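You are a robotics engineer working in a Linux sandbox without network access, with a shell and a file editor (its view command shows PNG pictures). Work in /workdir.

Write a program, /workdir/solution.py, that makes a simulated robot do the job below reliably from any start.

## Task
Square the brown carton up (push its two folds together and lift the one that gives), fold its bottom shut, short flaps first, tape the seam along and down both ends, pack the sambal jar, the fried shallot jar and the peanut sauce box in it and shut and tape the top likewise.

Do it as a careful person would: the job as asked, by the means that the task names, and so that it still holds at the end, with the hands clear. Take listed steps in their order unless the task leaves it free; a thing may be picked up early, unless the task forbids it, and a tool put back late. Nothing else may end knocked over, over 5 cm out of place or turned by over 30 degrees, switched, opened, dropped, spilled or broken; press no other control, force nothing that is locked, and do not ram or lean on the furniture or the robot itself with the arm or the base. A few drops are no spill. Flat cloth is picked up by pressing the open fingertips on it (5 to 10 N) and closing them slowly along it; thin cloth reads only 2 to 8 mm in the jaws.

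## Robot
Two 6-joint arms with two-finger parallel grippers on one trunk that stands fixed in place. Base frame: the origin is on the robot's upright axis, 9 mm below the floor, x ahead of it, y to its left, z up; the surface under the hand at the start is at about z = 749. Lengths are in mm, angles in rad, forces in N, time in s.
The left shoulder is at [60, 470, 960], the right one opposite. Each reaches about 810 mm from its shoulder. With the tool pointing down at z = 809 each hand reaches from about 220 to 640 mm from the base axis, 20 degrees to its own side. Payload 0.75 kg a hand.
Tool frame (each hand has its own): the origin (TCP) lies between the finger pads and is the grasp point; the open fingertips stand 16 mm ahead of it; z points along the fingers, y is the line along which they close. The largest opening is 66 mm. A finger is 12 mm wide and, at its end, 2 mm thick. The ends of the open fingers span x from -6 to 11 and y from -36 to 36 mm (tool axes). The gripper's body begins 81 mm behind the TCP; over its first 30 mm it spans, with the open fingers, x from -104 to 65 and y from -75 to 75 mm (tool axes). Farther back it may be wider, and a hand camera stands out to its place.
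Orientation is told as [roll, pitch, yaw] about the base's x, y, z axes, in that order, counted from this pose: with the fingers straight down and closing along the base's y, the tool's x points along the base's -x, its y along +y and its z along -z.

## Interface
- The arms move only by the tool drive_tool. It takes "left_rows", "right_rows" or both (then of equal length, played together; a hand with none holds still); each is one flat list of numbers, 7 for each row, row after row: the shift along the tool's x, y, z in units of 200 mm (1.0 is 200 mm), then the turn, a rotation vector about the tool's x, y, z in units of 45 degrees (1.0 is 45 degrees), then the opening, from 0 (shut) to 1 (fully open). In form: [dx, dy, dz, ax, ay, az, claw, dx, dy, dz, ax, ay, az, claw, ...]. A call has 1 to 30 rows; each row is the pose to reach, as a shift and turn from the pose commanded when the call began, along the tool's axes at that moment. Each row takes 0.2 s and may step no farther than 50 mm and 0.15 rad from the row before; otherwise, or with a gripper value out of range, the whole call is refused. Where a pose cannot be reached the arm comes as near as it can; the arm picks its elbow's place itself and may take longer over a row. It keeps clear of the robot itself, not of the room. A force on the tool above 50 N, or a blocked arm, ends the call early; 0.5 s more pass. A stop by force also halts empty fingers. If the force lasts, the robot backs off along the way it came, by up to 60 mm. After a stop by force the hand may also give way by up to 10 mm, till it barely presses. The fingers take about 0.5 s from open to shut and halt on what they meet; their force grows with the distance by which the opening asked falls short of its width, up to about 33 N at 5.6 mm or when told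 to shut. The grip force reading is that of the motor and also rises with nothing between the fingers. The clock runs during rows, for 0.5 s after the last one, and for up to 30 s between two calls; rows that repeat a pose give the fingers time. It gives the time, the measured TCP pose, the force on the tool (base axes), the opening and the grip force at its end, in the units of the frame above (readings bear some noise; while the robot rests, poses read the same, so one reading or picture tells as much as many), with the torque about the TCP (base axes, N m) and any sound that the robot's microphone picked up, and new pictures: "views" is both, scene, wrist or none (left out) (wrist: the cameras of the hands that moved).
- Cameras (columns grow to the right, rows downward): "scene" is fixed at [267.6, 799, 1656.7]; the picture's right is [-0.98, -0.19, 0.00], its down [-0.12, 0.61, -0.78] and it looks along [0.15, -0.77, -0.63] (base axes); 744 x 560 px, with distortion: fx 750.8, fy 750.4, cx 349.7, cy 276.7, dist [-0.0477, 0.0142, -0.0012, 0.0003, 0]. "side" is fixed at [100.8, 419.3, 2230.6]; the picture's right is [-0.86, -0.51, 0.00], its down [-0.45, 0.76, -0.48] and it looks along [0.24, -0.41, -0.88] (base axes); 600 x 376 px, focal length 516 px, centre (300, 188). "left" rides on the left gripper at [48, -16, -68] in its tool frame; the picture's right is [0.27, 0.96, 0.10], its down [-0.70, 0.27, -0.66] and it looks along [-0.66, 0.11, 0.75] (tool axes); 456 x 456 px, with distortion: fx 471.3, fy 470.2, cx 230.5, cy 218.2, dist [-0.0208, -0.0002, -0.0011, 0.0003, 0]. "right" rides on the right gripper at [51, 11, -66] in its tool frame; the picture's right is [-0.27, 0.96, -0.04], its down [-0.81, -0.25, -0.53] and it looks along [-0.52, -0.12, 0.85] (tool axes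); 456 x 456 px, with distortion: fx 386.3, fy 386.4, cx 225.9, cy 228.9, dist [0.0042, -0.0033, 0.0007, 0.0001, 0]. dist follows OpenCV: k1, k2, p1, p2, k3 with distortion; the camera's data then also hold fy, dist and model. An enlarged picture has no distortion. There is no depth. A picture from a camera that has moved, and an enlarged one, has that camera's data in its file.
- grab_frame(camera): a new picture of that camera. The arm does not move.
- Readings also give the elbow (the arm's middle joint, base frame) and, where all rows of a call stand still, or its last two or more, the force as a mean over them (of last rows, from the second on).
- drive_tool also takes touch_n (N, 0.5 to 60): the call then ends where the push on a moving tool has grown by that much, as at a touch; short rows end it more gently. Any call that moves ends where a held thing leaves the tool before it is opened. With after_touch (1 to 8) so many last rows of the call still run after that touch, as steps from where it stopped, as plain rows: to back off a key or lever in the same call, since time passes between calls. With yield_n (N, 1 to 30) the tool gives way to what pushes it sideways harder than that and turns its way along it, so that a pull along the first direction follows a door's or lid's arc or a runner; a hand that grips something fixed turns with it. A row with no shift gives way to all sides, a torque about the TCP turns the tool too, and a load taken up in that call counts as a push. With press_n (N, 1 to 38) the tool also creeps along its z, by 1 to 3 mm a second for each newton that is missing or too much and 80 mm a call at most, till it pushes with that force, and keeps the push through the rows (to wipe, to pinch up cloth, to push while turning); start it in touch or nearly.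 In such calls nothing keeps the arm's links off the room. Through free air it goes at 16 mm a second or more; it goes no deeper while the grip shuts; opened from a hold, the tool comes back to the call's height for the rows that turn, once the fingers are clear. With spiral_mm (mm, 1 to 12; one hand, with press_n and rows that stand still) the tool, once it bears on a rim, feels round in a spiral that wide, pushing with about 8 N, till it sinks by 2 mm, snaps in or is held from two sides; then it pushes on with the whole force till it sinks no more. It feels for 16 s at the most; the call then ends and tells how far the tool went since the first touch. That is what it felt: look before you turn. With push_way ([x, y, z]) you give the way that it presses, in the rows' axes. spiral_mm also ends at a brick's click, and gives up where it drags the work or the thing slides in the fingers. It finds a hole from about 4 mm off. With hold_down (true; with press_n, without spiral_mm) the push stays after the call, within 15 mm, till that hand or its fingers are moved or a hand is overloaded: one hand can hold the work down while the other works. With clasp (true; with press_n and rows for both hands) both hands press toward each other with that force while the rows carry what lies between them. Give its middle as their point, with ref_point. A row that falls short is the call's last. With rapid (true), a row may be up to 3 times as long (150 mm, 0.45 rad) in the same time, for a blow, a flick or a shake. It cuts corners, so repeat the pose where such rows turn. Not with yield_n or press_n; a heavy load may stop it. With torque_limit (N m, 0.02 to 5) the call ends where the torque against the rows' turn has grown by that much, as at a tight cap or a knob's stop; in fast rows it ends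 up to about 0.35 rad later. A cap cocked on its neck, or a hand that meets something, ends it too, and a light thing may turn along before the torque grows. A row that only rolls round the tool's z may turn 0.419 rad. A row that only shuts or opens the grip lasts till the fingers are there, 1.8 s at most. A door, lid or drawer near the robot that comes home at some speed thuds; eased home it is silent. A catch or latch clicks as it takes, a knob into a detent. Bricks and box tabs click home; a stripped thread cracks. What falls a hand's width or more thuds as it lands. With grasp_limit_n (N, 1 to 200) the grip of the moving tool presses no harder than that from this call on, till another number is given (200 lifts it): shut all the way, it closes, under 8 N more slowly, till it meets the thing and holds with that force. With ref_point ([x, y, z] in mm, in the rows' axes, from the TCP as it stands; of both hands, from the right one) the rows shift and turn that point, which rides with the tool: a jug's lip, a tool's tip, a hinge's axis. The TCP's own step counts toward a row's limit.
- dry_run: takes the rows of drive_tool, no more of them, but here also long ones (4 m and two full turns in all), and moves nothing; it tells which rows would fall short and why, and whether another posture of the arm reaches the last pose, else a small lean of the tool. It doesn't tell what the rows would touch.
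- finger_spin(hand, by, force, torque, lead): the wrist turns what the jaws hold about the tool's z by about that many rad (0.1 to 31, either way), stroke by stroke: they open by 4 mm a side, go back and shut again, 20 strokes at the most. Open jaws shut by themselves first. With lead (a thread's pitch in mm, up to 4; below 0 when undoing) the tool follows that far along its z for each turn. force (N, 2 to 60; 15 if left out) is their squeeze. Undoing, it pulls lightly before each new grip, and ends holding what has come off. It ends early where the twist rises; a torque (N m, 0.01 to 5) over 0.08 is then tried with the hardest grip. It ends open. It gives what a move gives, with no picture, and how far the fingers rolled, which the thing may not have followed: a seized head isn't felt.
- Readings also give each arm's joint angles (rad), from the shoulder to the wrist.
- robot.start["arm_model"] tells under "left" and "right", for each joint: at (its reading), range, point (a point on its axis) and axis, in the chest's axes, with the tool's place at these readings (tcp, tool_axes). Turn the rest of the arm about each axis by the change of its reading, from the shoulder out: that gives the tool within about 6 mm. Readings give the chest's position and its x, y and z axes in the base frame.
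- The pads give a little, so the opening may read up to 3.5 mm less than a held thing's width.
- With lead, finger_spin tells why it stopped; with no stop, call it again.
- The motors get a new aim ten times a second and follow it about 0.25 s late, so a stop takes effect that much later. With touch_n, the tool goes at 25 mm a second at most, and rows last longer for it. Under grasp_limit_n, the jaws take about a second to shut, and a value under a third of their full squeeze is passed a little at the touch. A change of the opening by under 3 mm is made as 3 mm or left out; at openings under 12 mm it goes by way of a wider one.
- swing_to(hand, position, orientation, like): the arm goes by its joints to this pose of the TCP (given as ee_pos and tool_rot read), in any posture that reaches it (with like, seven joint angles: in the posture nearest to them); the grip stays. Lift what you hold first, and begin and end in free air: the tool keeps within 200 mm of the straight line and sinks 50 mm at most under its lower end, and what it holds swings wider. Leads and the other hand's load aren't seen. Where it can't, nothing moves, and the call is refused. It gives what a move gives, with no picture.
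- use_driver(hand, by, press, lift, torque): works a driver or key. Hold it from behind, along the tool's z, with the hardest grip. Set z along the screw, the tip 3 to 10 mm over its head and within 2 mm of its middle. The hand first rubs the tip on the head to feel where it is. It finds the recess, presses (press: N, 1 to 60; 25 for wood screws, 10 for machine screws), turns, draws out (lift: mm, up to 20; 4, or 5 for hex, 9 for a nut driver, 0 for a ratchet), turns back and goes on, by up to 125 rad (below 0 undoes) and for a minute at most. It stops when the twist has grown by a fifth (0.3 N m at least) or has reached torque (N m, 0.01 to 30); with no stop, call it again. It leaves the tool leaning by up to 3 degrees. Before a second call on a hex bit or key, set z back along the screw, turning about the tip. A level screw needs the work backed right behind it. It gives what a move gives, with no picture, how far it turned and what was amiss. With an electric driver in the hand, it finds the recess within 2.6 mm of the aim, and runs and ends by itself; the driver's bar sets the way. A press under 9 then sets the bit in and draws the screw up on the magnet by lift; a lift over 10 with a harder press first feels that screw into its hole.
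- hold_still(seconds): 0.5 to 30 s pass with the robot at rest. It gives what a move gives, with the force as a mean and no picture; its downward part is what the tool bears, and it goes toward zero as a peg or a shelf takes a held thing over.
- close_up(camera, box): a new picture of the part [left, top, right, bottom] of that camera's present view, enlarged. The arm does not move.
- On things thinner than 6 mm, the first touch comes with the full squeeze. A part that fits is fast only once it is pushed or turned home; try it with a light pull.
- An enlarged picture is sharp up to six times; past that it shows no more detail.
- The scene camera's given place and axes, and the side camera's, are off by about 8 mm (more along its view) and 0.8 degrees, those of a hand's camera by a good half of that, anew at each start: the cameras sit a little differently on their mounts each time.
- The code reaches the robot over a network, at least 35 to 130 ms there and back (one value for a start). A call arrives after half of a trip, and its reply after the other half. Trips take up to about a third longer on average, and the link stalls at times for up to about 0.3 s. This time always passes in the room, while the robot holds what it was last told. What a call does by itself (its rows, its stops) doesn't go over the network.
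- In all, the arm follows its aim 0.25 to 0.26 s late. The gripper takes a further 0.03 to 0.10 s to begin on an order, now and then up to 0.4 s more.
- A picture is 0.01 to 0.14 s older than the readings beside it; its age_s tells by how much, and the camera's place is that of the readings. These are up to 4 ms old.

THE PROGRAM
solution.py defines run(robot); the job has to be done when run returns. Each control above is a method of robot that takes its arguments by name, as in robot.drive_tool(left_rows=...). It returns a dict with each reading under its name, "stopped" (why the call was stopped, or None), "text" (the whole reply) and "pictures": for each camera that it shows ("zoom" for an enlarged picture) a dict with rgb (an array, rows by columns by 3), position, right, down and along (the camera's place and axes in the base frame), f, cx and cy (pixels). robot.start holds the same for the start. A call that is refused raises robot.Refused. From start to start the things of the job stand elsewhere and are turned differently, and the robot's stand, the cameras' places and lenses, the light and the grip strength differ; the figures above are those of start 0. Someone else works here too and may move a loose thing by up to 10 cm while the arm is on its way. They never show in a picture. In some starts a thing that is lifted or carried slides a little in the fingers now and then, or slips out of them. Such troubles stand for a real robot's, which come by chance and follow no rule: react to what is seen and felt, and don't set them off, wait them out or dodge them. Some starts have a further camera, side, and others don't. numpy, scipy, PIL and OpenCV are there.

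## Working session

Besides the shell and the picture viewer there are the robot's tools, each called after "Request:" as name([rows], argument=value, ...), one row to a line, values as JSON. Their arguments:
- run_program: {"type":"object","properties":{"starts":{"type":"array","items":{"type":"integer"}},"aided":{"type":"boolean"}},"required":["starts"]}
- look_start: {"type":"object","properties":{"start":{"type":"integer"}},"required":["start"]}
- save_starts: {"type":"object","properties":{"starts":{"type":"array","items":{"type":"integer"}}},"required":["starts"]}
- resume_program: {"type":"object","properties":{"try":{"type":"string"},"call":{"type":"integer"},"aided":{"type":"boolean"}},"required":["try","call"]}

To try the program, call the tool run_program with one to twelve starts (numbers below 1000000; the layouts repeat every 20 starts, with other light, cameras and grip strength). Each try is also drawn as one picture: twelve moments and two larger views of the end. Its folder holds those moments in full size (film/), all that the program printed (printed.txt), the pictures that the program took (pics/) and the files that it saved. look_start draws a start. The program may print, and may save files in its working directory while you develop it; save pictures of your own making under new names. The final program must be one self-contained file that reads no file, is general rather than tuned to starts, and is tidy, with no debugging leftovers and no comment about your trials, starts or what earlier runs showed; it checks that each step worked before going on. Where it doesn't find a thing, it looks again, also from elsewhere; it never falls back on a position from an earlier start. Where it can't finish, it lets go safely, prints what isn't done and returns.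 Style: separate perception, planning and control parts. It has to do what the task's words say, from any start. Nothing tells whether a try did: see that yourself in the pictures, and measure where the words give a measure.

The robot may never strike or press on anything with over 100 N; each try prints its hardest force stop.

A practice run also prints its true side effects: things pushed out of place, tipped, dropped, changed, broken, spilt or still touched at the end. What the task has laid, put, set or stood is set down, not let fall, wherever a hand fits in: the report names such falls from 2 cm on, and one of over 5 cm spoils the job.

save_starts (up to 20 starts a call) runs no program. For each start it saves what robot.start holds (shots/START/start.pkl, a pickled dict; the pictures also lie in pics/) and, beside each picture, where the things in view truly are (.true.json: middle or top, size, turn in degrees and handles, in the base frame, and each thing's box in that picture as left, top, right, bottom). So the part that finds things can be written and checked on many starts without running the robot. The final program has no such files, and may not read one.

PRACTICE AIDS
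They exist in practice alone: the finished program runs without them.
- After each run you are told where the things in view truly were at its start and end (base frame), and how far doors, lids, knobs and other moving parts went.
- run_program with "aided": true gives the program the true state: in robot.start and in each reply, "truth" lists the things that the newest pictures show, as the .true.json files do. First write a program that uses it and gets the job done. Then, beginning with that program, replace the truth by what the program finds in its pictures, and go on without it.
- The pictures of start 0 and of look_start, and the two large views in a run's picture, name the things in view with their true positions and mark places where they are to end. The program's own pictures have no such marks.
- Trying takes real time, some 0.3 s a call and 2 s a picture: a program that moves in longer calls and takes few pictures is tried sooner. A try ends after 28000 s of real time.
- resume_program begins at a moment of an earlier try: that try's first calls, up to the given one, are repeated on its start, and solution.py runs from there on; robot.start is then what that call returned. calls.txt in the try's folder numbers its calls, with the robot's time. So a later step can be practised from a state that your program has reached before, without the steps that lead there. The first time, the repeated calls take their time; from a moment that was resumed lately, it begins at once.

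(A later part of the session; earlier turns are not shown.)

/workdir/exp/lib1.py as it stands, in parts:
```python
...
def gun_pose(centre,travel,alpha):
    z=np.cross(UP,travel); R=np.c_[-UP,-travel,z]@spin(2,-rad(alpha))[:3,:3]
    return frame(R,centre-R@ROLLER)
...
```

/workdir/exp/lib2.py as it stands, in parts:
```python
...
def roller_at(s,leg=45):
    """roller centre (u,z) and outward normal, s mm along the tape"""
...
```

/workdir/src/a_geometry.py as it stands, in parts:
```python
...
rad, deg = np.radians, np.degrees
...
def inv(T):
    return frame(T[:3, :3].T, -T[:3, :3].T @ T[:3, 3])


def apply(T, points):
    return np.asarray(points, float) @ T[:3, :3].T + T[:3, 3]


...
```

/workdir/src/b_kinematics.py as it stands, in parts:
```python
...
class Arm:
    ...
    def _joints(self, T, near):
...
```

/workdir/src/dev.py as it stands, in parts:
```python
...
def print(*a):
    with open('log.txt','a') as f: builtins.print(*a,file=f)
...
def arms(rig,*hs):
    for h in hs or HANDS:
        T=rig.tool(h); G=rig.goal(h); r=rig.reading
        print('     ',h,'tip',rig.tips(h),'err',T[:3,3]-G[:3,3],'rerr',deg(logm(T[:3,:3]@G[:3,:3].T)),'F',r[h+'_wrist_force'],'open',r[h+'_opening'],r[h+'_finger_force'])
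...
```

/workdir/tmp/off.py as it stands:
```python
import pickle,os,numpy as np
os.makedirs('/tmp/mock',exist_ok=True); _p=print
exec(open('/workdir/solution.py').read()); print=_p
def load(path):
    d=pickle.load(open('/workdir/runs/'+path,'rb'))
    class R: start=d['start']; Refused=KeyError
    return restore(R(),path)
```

View /workdir/tmp/m.png

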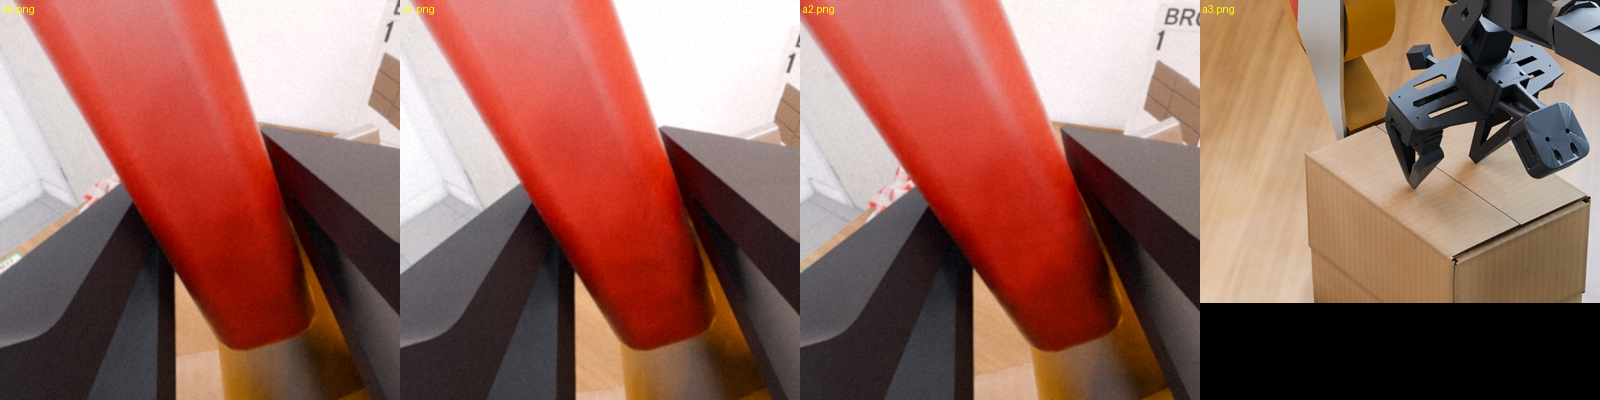

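```bash
cd /workdir; python3 - <<'EOF'
exec(open('/workdir/tmp/off.py').read())
robot,rig,cams,x=load('036_start11/state193.pkl'); U=x['U']; a=rig.arms['right']
for s,al in ((0,0),(66,0),(100,0),(100,-10),(100,-20),(100,10),(130,-30),(160,-45),(200,-55),(270,-55),(340,-55),(340,-30)):
    c,n=roller_at(s); T=gun_pose(apply(U,c),-U[:3,0],al)@x['grasp']; q=a._joints(inv(a.fixed[0])@T,None); print(s,al,None if q is None else deg(q).round())
EOF
```

```text
0 0 [ 34.  15. 111. 161.  37.  15.]
66 0 [ 36.   9. 107. 159.  27.  19.]
100 0 [ 41.   8. 108. 171.  26.   9.]
100 -10 [  46.    8.  108. -178.   26.  -12.]
100 -20 [  51.    9.  108. -167.   27.  -32.]
100 10 [ 36.  10. 108. 161.  29.  27.]
130 -30 [  60.   11.  106. -149.   31.  -57.]
160 -45 [  70.   17.  102. -136.   37.  -83.]
200 -55 [  78.   25.   95. -127.   43.  -99.]
270 -55 [  85.   32.   82. -116.   45. -110.]
340 -55 [  86.   39.   82. -121.   50. -102.]
340 -30 [  80.   28.   93. -127.   45.  -73.]
```

```bash
cd /workdir && ls -la . src exp tmp && wc -l src/*.py exp/lib*.py
```

```text
.:
total 124
drwxr-xr-x 10 agent agent  4096 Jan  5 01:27 .
drwxr-xr-x 22 root  root   4096 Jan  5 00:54 ..
drwxr-xr-x  2 agent agent  4096 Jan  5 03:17 __pycache__
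-rwxr-xr-x  1 agent agent   150 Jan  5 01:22 b.sh
drwxr-xr-x  2 agent agent  4096 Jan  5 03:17 exp
-rwxr-xr-x  1 agent agent    88 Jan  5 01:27 l.sh
-rwxr-xr-x  1 agent agent    90 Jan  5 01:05 mk.sh
-rw-r--r--  1 agent agent   610 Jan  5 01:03 mont.py
drwxr-xr-x  2 agent agent  4096 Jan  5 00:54 pics
drwxr-xr-x 43 agent agent  4096 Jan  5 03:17 runs
drwxr-xr-x 22 agent agent  4096 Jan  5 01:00 shots
-rw-r--r--  1 agent agent 59264 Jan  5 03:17 solution.py
drwxr-xr-x  2 agent agent  4096 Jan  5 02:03 src
drwxr-xr-x  3 agent agent  4096 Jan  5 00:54 start0
drwxr-xr-x  2 agent agent  4096 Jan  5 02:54 tmp

exp:
total 124
drwxr-xr-x  2 agent agent 4096 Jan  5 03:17 .
drwxr-xr-x 10 agent agent 4096 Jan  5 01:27 ..
-rw-r--r--  1 agent agent 1680 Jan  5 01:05 e1.py
-rw-r--r--  1 agent agent 1260 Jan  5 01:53 e10.py
-rw-r--r--  1 agent agent 1618 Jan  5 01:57 e11.py
-rw-r--r--  1 agent agent  770 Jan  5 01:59 e12.py
-rw-r--r--  1 agent agent 2319 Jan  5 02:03 e13.py
-rw-r--r--  1 agent agent 1114 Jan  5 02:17 e14.py
-rw-r--r--  1 agent agent 1190 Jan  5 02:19 e15.py
-rw-r--r--  1 agent agent 1196 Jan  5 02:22 e16.py
-rw-r--r--  1 agent agent 1038 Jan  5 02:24 e17.py
-rw-r--r--  1 agent agent 1999 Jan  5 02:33 e18.py
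-rw-r--r--  1 agent agent  719 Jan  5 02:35 e19.py
-rw-r--r--  1 agent agent 1723 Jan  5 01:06 e2.py
-rw-r--r--  1 agent agent 1278 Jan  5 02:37 e20.py
-rw-r--r--  1 agent agent 1199 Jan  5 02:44 e21.py
-rw-r--r--  1 agent agent  484 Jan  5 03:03 e22.py
-rw-r--r--  1 agent agent 1308 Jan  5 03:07 e23.py
-rw-r--r--  1 agent agent 1388 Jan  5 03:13 e24.py
-rw-r--r--  1 agent agent  775 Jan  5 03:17 e25.py
-rw-r--r--  1 agent agent  537 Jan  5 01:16 e3.py
-rw-r--r--  1 agent agent 1666 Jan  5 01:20 e4.py
-rw-r--r--  1 agent agent  203 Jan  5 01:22 e5.py
-rw-r--r--  1 agent agent 1738 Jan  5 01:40 e6.py
-rw-r--r--  1 agent agent 1299 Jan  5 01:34 e7.py
-rw-r--r--  1 agent agent 1454 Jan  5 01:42 e8.py
-rw-r--r--  1 agent agent 1999 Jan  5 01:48 e9.py
-rw-r--r--  1 agent agent 2268 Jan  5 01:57 lib1.py
-rw-r--r--  1 agent agent 6208 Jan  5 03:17 lib2.py
-rw-r--r--  1 agent agent  549 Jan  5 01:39 logq.py

src:
total 84
drwxr-xr-x  2 agent agent  4096 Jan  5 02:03 .
drwxr-xr-x 10 agent agent  4096 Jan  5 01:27 ..
-rw-r--r--  1 agent agent  3671 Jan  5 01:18 a_geometry.py
-rw-r--r--  1 agent agent  8707 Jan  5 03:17 b_kinematics.py
-rw-r--r--  1 agent agent  7369 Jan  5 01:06 base0.py
-rw-r--r--  1 agent agent  9143 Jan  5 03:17 c_control.py
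-rw-r--r--  1 agent agent 11794 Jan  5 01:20 d_vision.py
-rw-r--r--  1 agent agent  5052 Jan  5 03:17 dev.py
-rw-r--r--  1 agent agent  5165 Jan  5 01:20 e_calib.py
-rw-r--r--  1 agent agent  6481 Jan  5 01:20 g_route.py
-rw-r--r--  1 agent agent  1463 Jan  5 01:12 vis0.py

tmp:
total 116664
drwxr-xr-x  2 agent agent     4096 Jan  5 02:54 .
drwxr-xr-x 10 agent agent     4096 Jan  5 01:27 ..
-rw-r--r--  1 agent agent  1087525 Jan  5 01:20 a.png
-rw-r--r--  1 agent agent      966 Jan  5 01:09 an1.py
-rw-r--r--  1 agent agent      898 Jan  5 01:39 an10.py
-rw-r--r--  1 agent agent      870 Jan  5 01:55 an11.py
-rw-r--r--  1 agent agent      739 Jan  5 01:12 an2.py
-rw-r--r--  1 agent agent     4912 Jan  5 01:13 an3.py
-rw-r--r--  1 agent agent     3212 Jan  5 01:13 an3lib.py
-rw-r--r--  1 agent agent     2950 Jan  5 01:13 an4.py
-rw-r--r--  1 agent agent     3544 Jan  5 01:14 an5.py
-rw-r--r--  1 agent agent     3709 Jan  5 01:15 an6.py
-rw-r--r--  1 agent agent      805 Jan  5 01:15 an7.py
-rw-r--r--  1 agent agent     1106 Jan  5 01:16 an8.py
-rw-r--r--  1 agent agent      985 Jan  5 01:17 an9.py
-rw-r--r--  1 agent agent 36766371 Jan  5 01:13 cal11.pkl
-rw-r--r--  1 agent agent 36766316 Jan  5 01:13 cal23.pkl
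-rw-r--r--  1 agent agent 36766316 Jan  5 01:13 cal3.pkl
-rw-r--r--  1 agent agent   203326 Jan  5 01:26 lay.png
-rw-r--r--  1 agent agent     1886 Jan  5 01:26 lay.py
-rw-r--r--  1 agent agent      519 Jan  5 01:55 lib.py
-rw-r--r--  1 agent agent   830973 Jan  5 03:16 m.png
-rw-r--r--  1 agent agent  3245981 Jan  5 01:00 m0.png
-rw-r--r--  1 agent agent  2132506 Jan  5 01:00 m1.png
-rw-r--r--  1 agent agent     1219 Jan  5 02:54 mock.py
-rw-r--r--  1 agent agent     9743 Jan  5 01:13 o.txt
-rw-r--r--  1 agent agent      275 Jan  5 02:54 off.py
-rw-r--r--  1 agent agent      565 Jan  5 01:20 t1.py
-rw-r--r--  1 agent agent      824 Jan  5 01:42 top.py
-rw-r--r--  1 agent agent   293516 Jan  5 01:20 v_left.png
-rw-r--r--  1 agent agent   285728 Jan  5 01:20 v_right.png
-rw-r--r--  1 agent agent   599207 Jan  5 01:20 v_scene.png
-rw-r--r--  1 agent agent   362922 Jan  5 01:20 v_side.png
  149 src/a_geometry.py
  172 src/b_kinematics.py
  138 src/base0.py
  179 src/c_control.py
  241 src/d_vision.py
   85 src/dev.py
  113 src/e_calib.py
  131 src/g_route.py
   24 src/vis0.py
   26 exp/lib1.py
   99 exp/lib2.py
 1357 total
```

```bash
cd /workdir && cat src/a_geometry.py src/b_kinematics.py src/c_control.py
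```

```text
import itertools
from dataclasses import dataclass, field, replace

import cv2
import numpy as np
from scipy.spatial.transform import Rotation

# ======================================================================================
# Geometry. Lengths are in mm, angles in rad, poses are 4 x 4 matrices in the base frame.
# ======================================================================================

X, Y, UP = np.eye(3)
HANDS = ("left", "right")
OTHER = {"left": "right", "right": "left"}
rad, deg = np.radians, np.degrees


class Trouble(Exception):
    """A step cannot be planned or did not work."""


def vec(*values):
    return np.array(values, float)


def norm(v):
    return np.linalg.norm(v, axis=-1)


def unit(v):
    v = np.asarray(v, float)
    return v / np.maximum(norm(v), 1e-12)[..., None]


def wrap(angle, period=2 * np.pi):
    return (angle + period / 2) % period - period / 2


def heading(v):
    return np.arctan2(v[1], v[0])


def along(yaw):
    return vec(np.cos(yaw), np.sin(yaw), 0)


def level(v):
    return np.asarray(v, float) * [1, 1, 0]


def expm(rotvec):
    return cv2.Rodrigues(np.asarray(rotvec, float))[0]


def logm(R):
    return Rotation.from_matrix(R).as_rotvec()


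def frame(R=np.eye(3), p=(0, 0, 0)):
    T = np.eye(4)
    T[:3, :3], T[:3, 3] = R, p
    return T


def shift(*p):
    return frame(p=np.ravel(p))


def spin(axis, angle):
    """Turn about coordinate axis 0, 1 or 2; an array of angles gives an array of poses."""
    T = np.zeros(np.shape(angle) + (4, 4))
    i, j = (axis + 1) % 3, (axis + 2) % 3
    T[..., axis, axis] = T[..., 3, 3] = 1
    T[..., i, i] = T[..., j, j] = np.cos(angle)
    T[..., j, i] = np.sin(angle)
    T[..., i, j] = -T[..., j, i]
    return T


def planar(x, y, z, yaw):
    return shift(x, y, z) @ spin(2, yaw)


def nudge(v):
    """Pose from three shifts and a rotation vector."""
    return frame(expm(v[3:6]), v[:3])


def about(point, rotvec):
    R = expm(rotvec)
    return frame(R, point - R @ point)


def inv(T):
    return frame(T[:3, :3].T, -T[:3, :3].T @ T[:3, 3])


def apply(T, points):
    return np.asarray(points, float) @ T[:3, :3].T + T[:3, 3]


def gap(A, B):
    """Distance and angle between two poses."""
    cos = (np.einsum("...ij,...ij", A[..., :3, :3], B[..., :3, :3]) - 1) / 2
    return norm(A[..., :3, 3] - B[..., :3, 3]), np.arccos(np.clip(cos, -1, 1))


def blend(A, B, t):
    R = A[:3, :3] @ expm(t * logm(A[:3, :3].T @ B[:3, :3]))
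    return frame(R, (1 - t) * A[:3, 3] + t * B[:3, 3])


def aim(z, x=None, y=None):
    """Axes with this z, and with x or y as near as can be to the direction given."""
    z = unit(z)
    x = unit(np.cross(y, z) if x is None else x - z * (x @ z))
    return np.c_[x, np.cross(z, x), z]


def lean(toward, angle):
    """The direction straight down, swung by an angle toward a level direction."""
    return unit(level(toward)) * np.sin(angle) - UP * np.cos(angle)


CORNERS = np.array(list(itertools.product((-1., 1.), repeat=3)))


@dataclass
class Box:
    pose: np.ndarray
    half: np.ndarray

    @classmethod
    def spanning(cls, low, high, pose=np.eye(4)):
        low, high = np.asarray(low, float), np.asarray(high, float)
        return cls(pose @ shift((low + high) / 2), np.abs(high - low) / 2)

    def corners(self):
        return apply(self.pose, CORNERS * self.half)

    def distance(self, points):
        out = np.abs((points - self.pose[:3, 3]) @ self.pose[:3, :3]) - self.half
        return norm(np.maximum(out, 0)) + np.minimum(out.max(-1), 0)


def beads(a, b, count):
    """A row of spheres (x, y, z, radius) from one to another."""
    return np.linspace(a, b, count)


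# ======================================================================================
# Kinematics
# ======================================================================================

TOOL_DOWN = np.diag([-1., 1., -1.])
FINGERTIP = 16.
OPENING = 66.


def tips_at(point, R):
    """Tool pose that puts the point between the fingertips at a place."""
    return frame(R, point - FINGERTIP * R[:, 2])


class Arm:
    """One arm's geometry: as its motors tell it, and as it truly is once calibrated."""

    UPPER = vec(60, 0, 300)
    FORE, HAND = 300., 200.
    # Expected size of each error: joint zeros, base shift and turn, camera mount shift and
    # turn, link lengths, link skews.
    ERROR_SCALE = np.r_[.04, .012, .012, .08, .04, .06, 3, 3, 3, .008, .008, .004,
                        4, 4, 4, .008, .008, .001, 1, 1, .003, .003, .005, .003]
    # Lag of each joint behind its command in degrees: friction, its growth for each N m of
    # load, and the sag for each N m.
    FRICTION = rad([.28, .19, .44, .17, .14, .27])
    LOAD_FRICTION = rad([0, .072, 0, 0, 0, 0])
    SAG = rad([0, .155, .16, .61, .5, 3.])
    STIFFNESS = vec(56, 300, 260, 80, 60, 18)      # N m for each rad

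    def __init__(self, hand, start):
        model = start["arm_model"][hand]
        self.hand = hand
        self.shoulder = vec(*start["chest position"]) + model["point"][1]
        self.sign = vec(-1, 1, 1, -1, 1, -1) if hand == "left" else np.ones(6)
        self.low, self.high = np.delete(model["range"], 2, 0).T
        self.camera_place = apply(inv(self.read_pose(start)), start["pictures"][hand]["position"])
        self.set_error(np.zeros(len(self.ERROR_SCALE)))
        self.ideal = self.fixed

    def set_error(self, e):
        self.error = e
        self.mount = nudge(e[12:18])
        self.fixed = [shift(self.shoulder) @ nudge(e[6:12]),
                      spin(0, e[20]),
                      shift(self.UPPER + e[18] * UP) @ spin(0, e[21]) @ spin(1, -np.pi / 2),
                      spin(2, e[22]) @ shift(self.FORE + e[19], 0, 0),
                      spin(2, e[23]),
                      shift(self.HAND, 0, 0) @ spin(1, np.pi / 2)]

    def read_pose(self, reading):
        R = Rotation.from_euler("xyz", reading[self.hand + "_tool_rot"]).as_matrix()
        return frame(R @ TOOL_DOWN, reading[self.hand + "_ee_pos"])

    def read_joints(self, reading):
        return self.ideal_joints(self.read_pose(reading), np.delete(reading[self.hand + "_joint angles"], 2) * self.sign)

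    def ideal_joints(self, read_pose, rough):
        """Joint readings refined by the pose reading, which bears less noise."""
        fine = self._joints(shift(-self.shoulder) @ read_pose, rough)
        return fine if fine is not None and np.abs(fine - rough).max() < .012 else rough

    def links(self, q, ideal=False):
        """Frames of the six links, the tool's last, for one set of joint readings or many."""
        q = np.asarray(q) + (0 if ideal else self.error[:6])
        T, frames = np.eye(4), []
        for i, (fixed, axis) in enumerate(zip(self.ideal if ideal else self.fixed, (2, 1, 1, 0, 1, 2))):
            T = T @ fixed @ spin(axis, q[..., i])
            frames.append(T)
        return frames

    def tool(self, q, ideal=False):
        return self.links(q, ideal)[-1]

    def _joints(self, T, near):
        wrist = T[:3, 3] - self.HAND * T[:3, 2]
        out, upper = np.hypot(*wrist[:2]), norm(self.UPPER)
        cos = (wrist @ wrist - upper ** 2 - self.FORE ** 2) / (2 * upper * self.FORE)
        if abs(cos) > 1:
            return None
        bend, crank = np.arccos(cos), np.arctan2(self.UPPER[0], self.UPPER[2])
        slope = np.arctan2(out, wrist[2]) - np.arctan2(self.FORE * np.sin(bend), upper + self.FORE * cos)
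        M = (spin(2, heading(wrist)) @ spin(1, slope + bend - np.pi / 2))[:3, :3].T @ T[:3, :3]
        q = vec(heading(wrist), slope - crank, bend + crank, np.arctan2(M[1, 2], -M[2, 2]),
                np.arccos(np.clip(M[0, 2], -1, 1)), np.arctan2(M[0, 1], -M[0, 0]))
        if near is None:
            return q
        flipped = q * [1, 1, 1, 1, -1, 1] + [0, 0, 0, np.pi, 0, np.pi]
        return near + min(wrap(q - near), wrap(flipped - near), key=lambda d: np.abs(d).sum())

    def joints(self, T, near=None):
        """Joint readings at which the tool truly has this pose, or None."""
        zero, wish, base = self.error[:6], T, inv(self.fixed[0])
        for _ in range(2):
            q = self._joints(base @ wish, None if near is None else near + zero)
            if q is None:
                return None
            near = q - zero
            wish = T @ inv(self.tool(near)) @ wish
        return near if self.leeway(near) > 0 else None

    def leeway(self, q):
        """How far (rad) a posture is from the joints' ends, a stretched arm and a straight wrist."""
        ends = np.minimum(q - self.low, self.high - q).min(-1) - .02
        return np.minimum(ends, np.minimum(q[..., 2] - .36, np.abs(q[..., 4]) - .1))

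    def unfolded(self, q):
        """Whether the hand stays well away from its own arm's base and upper arm."""
        frames = self.links(q)
        hand = frames[5][..., :3, 3] - 60 * frames[5][..., :3, 2]
        column = [self.shoulder - 90 * UP, self.shoulder, (self.shoulder + frames[2][..., :3, 3]) / 2]
        return np.min([norm(hand - point) for point in column], 0) > 175

    def follow(self, q, poses, step=8.):
        """Joint path from a posture along straight lines through these poses, or None."""
        path, here = [q], self.tool(q)
        for there in poses:
            distance, angle = gap(here, there)
            count = int(max(distance, angle * 150) / step) + 1
            for i in range(1, count + 1):
                q = self.joints(blend(here, there, i / count), path[-1])
                if q is None or np.abs(q - path[-1]).max() > .2 + step / 40:
                    return None
                path.append(q)
            here = there

    def levers(self, q, point):
        """How far (m) a point of the tool goes along the base's axes for each rad of each joint."""
        frames = self.links(q)
        place = apply(frames[5], point)
        return np.array([np.cross(T[:3, axis], place - T[:3, 3]) for T, axis in zip(frames, (2, 1, 1, 0, 1, 2))]) / 1000

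    def weight_torque(self, q, load=(0., (0, 0, 0))):
        """Torque (N m) that the arm's weight and a load (kg, place on the tool) put on each joint."""
        frames = self.links(q)
        parts = [(1, .8, .65 * self.UPPER), (2, .8, (self.FORE / 2, 0, 0)), (5, .85, (0, 0, -110)), (5, *load)]
        torque = np.zeros(6)
        for link, mass, place in parts:
            place = apply(frames[link], place)
            for i, axis in enumerate((2, 1, 1, 0, 1, 2)[:link + 1]):
                lever, pivot = place - frames[i][:3, 3], frames[i][:3, axis]
                torque[i] += 9.81e-3 * mass * (lever[0] * pivot[1] - lever[1] * pivot[0])
        return torque

    def parts(self, opening):
        """The arm's convex parts, each as its link and its spheres."""
        parts = [(1, beads((0, 0, 0, 55), (0, 0, 300, 40), 7)),
                 (2, beads((-30, 0, 0, 55), (50, 0, 0, 52), 3)),
                 (2, beads((80, 0, 0, 32), (300, 0, 0, 30), 9)),
                 (4, beads((25, 0, 5, 28), (60, 0, 12, 31), 3)),
                 (5, beads((-12, 0, -140, 30), (-12, 0, -115, 30), 2)),
                 (5, np.r_[beads((-50, 0, -125, 14), (-62, 0, -125, 14), 2),
                           *[beads((-78, y, -122, 19), (-98, y, -113, 18), 2) for y in (-11, 11)]]),
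                 (5, np.r_[*[beads((x, -64, -86, 14), (x, 64, -86, 14), 11) for x in (-8, 8)]]),
                 (5, beads((22, 0, -88, 10), (*(self.camera_place + [3, 0, -11]), 15), 3))]
        for side in (-1, 1):
            y = side * opening / 2
            parts.append((5, np.r_[*[np.r_[beads((4 * e, y + 1.5 * side, 14, 2), (13 * e, y + 14 * side, -36, 9), 9),
                                           beads((18 * e, y + 16 * side, -50, 10), (10 * e, y + 16 * side, -66, 10), 2)]
                                     for e in (-1, 1)]]))
        return parts

    def spheres(self, q, opening, held=None):
        """Centres (for each posture) and radii of spheres that cover the arm and what it holds."""
        frames = self.links(np.atleast_2d(q))
        parts = self.parts(opening) + ([] if held is None else [(5, held)])
        centres = [s[:, :3] @ frames[link][:, :3, :3].transpose(0, 2, 1) + frames[link][:, None, :3, 3]
                   for link, s in parts]
        return np.concatenate(centres, 1), np.concatenate([s[:, 3] for _, s in parts])


# ======================================================================================
# Control
# ======================================================================================

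class Stopped(Trouble):
    """The robot ended a move by itself."""


@dataclass
class Drive:
    """What one arm has been told."""
    goal: np.ndarray                 # the joint readings wished for
    sent: np.ndarray                 # the pose last commanded
    claw: float = 1.
    way: np.ndarray = field(default_factory=lambda: np.zeros(6))     # each joint's last direction
    trim: np.ndarray = field(default_factory=lambda: np.zeros(6))    # learned from its lag
    push: np.ndarray = field(default_factory=lambda: np.zeros(3))    # force, in N
    point: tuple = (0, 0, FINGERTIP)                                 # where on the tool it acts
    load: tuple = (0., (0, 0, 0))
    held: np.ndarray = None          # spheres that cover what it holds, in the tool's frame


class Rig:
    """Drives both arms along joint paths, making up for their friction and sag."""

    ROW_TIME, MAX_ROWS = .2, 30

    def __init__(self, robot):
        self.robot = robot
        self.reading = robot.start
        self.arms = {h: Arm(h, robot.start) for h in HANDS}
        self.drives = {h: Drive(self.joints(h), self.arms[h].read_pose(self.reading), self.opening(h) / OPENING)
                       for h in HANDS}

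    def joints(self, hand):
        return self.arms[hand].read_joints(self.reading)

    def tool(self, hand):
        return self.arms[hand].tool(self.joints(hand))

    def tips(self, hand):
        return apply(self.tool(hand), FINGERTIP * UP)

    def goal(self, hand):
        return self.arms[hand].tool(self.drives[hand].goal)

    def opening(self, hand):
        return float(np.clip(self.reading[hand + "_opening"], 0, OPENING))

    def wait(self, seconds):
        self.reading = self.robot.hold_still(seconds=seconds)

    def _command(self, hand, q):
        """The pose to command so that the joints come to read q."""
        arm, drive = self.arms[hand], self.drives[hand]
        step = q - drive.goal
        drive.way = np.clip(drive.way + step / .002, -1, 1)
        drive.trim = drive.trim * np.exp(-np.abs(step).max() / .6)
        drive.goal = q
        torque = arm.weight_torque(q, drive.load)
        ahead = drive.way * (arm.FRICTION + arm.LOAD_FRICTION * np.abs(torque)) - arm.SAG * torque + drive.trim
        if drive.push.any():
            ahead += arm.levers(q, drive.point) @ drive.push / arm.STIFFNESS
        return arm.tool(np.clip(q + ahead, arm.low + .003, arm.high - .003), ideal=True)

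    def _send(self, rows, **options):
        """Play rows of (pose, claw) for each hand, splitting steps and calls that are too long."""
        played = {h: [(self.drives[h].sent, None)] for h in rows}
        for row in zip(*rows.values()):
            last = [played[h][-1][0] for h in rows]
            parts = 1 + int(max(max(np.divide(gap(a, b), (48, .145))) for a, (b, _) in zip(last, row)))
            for hand, a, (b, claw) in zip(rows, last, row):
                played[hand] += [(blend(a, b, (i + 1) / parts), claw) for i in range(parts)]
        count = len(next(iter(played.values()))) - 1
        for chunk in np.array_split(np.arange(1, count + 1), -(-count // self.MAX_ROWS)):
            arguments = {}
            for hand in rows:
                back, flat = inv(self.drives[hand].sent), []
                for pose, claw in (played[hand][i] for i in chunk):
                    step = back @ pose
                    flat += [*(step[:3, 3] / 200), *(logm(step[:3, :3]) / rad(45)), claw]
                    self.drives[hand].sent, self.drives[hand].claw = pose, claw
                arguments[hand + "_rows"] = [float(v) for v in flat]
            self.reading = self.robot.drive_tool(**arguments, **options)
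            short = [line for line in self.reading["text"].splitlines() if "out of reach" in line]
            if self.reading["stopped"] or short:
                for hand in rows:
                    self.restart(hand, known=bool(self.reading["stopped"]))
                raise Stopped(self.reading["stopped"] or short[0])

    def restart(self, hand, known=False):
        """Go on from where an arm has come to rest; unless its commanded pose is known to be that, command it anew."""
        arm, drive = self.arms[hand], self.drives[hand]
        drive.goal, drive.sent = self.joints(hand), arm.read_pose(self.reading)
        drive.way, drive.trim, drive.push = np.zeros(6), np.zeros(6), np.zeros(3)
        if not known:
            drive.sent = self._command(hand, drive.goal)
            try:
                self.reading = self.robot.swing_to(
                    hand=hand, position=drive.sent[:3, 3].tolist(), like=self.reading[hand + "_joint angles"],
                    orientation=Rotation.from_matrix(drive.sent[:3, :3] @ TOOL_DOWN).as_euler("xyz").tolist())
            except self.robot.Refused:
                pass

    def play(self, paths, speed=150., push=None, opening=None, **options):
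        """Move along joint paths (of equal length if both hands move), starting and ending gently.

        On the way, the force with which a hand pushes changes to the one given for it in push,
        and the fingers go to the opening, if one is given.
        """
        effort = 0
        for hand, path in paths.items():
            poses = self.arms[hand].tool(path)
            distance, angle = gap(poses[:-1], poses[1:])
            turn = np.maximum(angle, .6 * np.abs(np.diff(path, axis=0)).max(1))
            effort = np.maximum(effort, np.maximum(distance / speed, turn / min(.65, speed / 180)))
        clock = np.r_[0, np.cumsum(effort + 1e-6)]
        forces = {h: (self.drives[h].push, (push or {}).get(h, self.drives[h].push)) for h in paths}
        count = int(np.ceil(max(clock[-1] / self.ROW_TIME, *(norm(b - a) / 4 for a, b in forces.values())))) + 2
        pace = np.minimum(np.minimum(np.arange(1, count + 1), np.arange(count, 0, -1)), 3)
        times = np.cumsum(pace) / pace.sum() * clock[-1]
        rows = {h: [] for h in paths}
        for hand, path in paths.items():
            samples = np.array([np.interp(times, clock, column) for column in np.transpose(path)]).T
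            drive = self.drives[hand]
            claws = np.interp(times, clock[[0, -1]], (drive.claw, drive.claw if opening is None else opening / OPENING))
            for q, drive.push, claw in zip(samples, np.linspace(*forces[hand], count + 1)[1:], claws):
                rows[hand].append((self._command(hand, q), claw))
        self._send(rows, **options)

    def lines(self, ways):
        """Joint paths of equal length that take each hand straight through its poses."""
        legs = {h: [self.drives[h].goal[None]] for h in ways}
        for poses in zip(*ways.values(), strict=True):
            found = [self.arms[h].follow(legs[h][-1][-1], [pose]) for h, pose in zip(ways, poses)]
            for hand, path in zip(ways, found):
                if path is None:
                    raise Trouble(f"a way of the {hand} hand is out of its reach")
            share = np.linspace(0, 1, max(map(len, found)))[1:]
            for hand, path in zip(ways, found):
                legs[hand].append(np.array([np.interp(share, np.linspace(0, 1, len(path)), c) for c in path.T]).T)
        return {h: np.concatenate(leg) for h, leg in legs.items()}

    def move(self, ways, speed=100., settle=False, **options):
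        """Take each hand straight to a pose, or through a list of poses."""
        self.play(self.lines({h: w if isinstance(w, list) else [w] for h, w in ways.items()}), speed, **options)
        if settle:
            self.settle(*ways)

    def move_by(self, hand, step, speed=100., **options):
        self.move({hand: shift(step) @ self.goal(hand)}, speed, **options)

    def press(self, forces):
        """Change the force with which hands push, where they are."""
        self.play({h: np.array([self.drives[h].goal] * 2) for h in forces}, push=forces)

    def settle(self, *hands, within=1.2):
        """In free air, work off what the joints still lag."""
        for _ in range(4):
            rows = {}
            for hand in hands:
                drive = self.drives[hand]
                distance, angle = gap(self.tool(hand), self.goal(hand))
                if max(distance, 150 * angle) > within:
                    lag = drive.goal - self.joints(hand)
                    off = np.abs(lag) > .0012
                    drive.trim = np.clip(drive.trim + .85 * lag * off, -.05, .05)
                    drive.way = np.where(off, np.sign(lag), drive.way)
                    rows[hand] = [(self._command(hand, drive.goal), drive.claw)] * 2
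            if not rows:
                return
            self._send(rows)

    def grip(self, hand, opening, force=200, rows=6):
        """Set the fingers to an opening (mm), or shut them with a force; gives the opening reached."""
        self._send({hand: [(self.drives[hand].sent, opening / OPENING)] * rows}, grasp_limit_n=force)
        return self.opening(hand)
```

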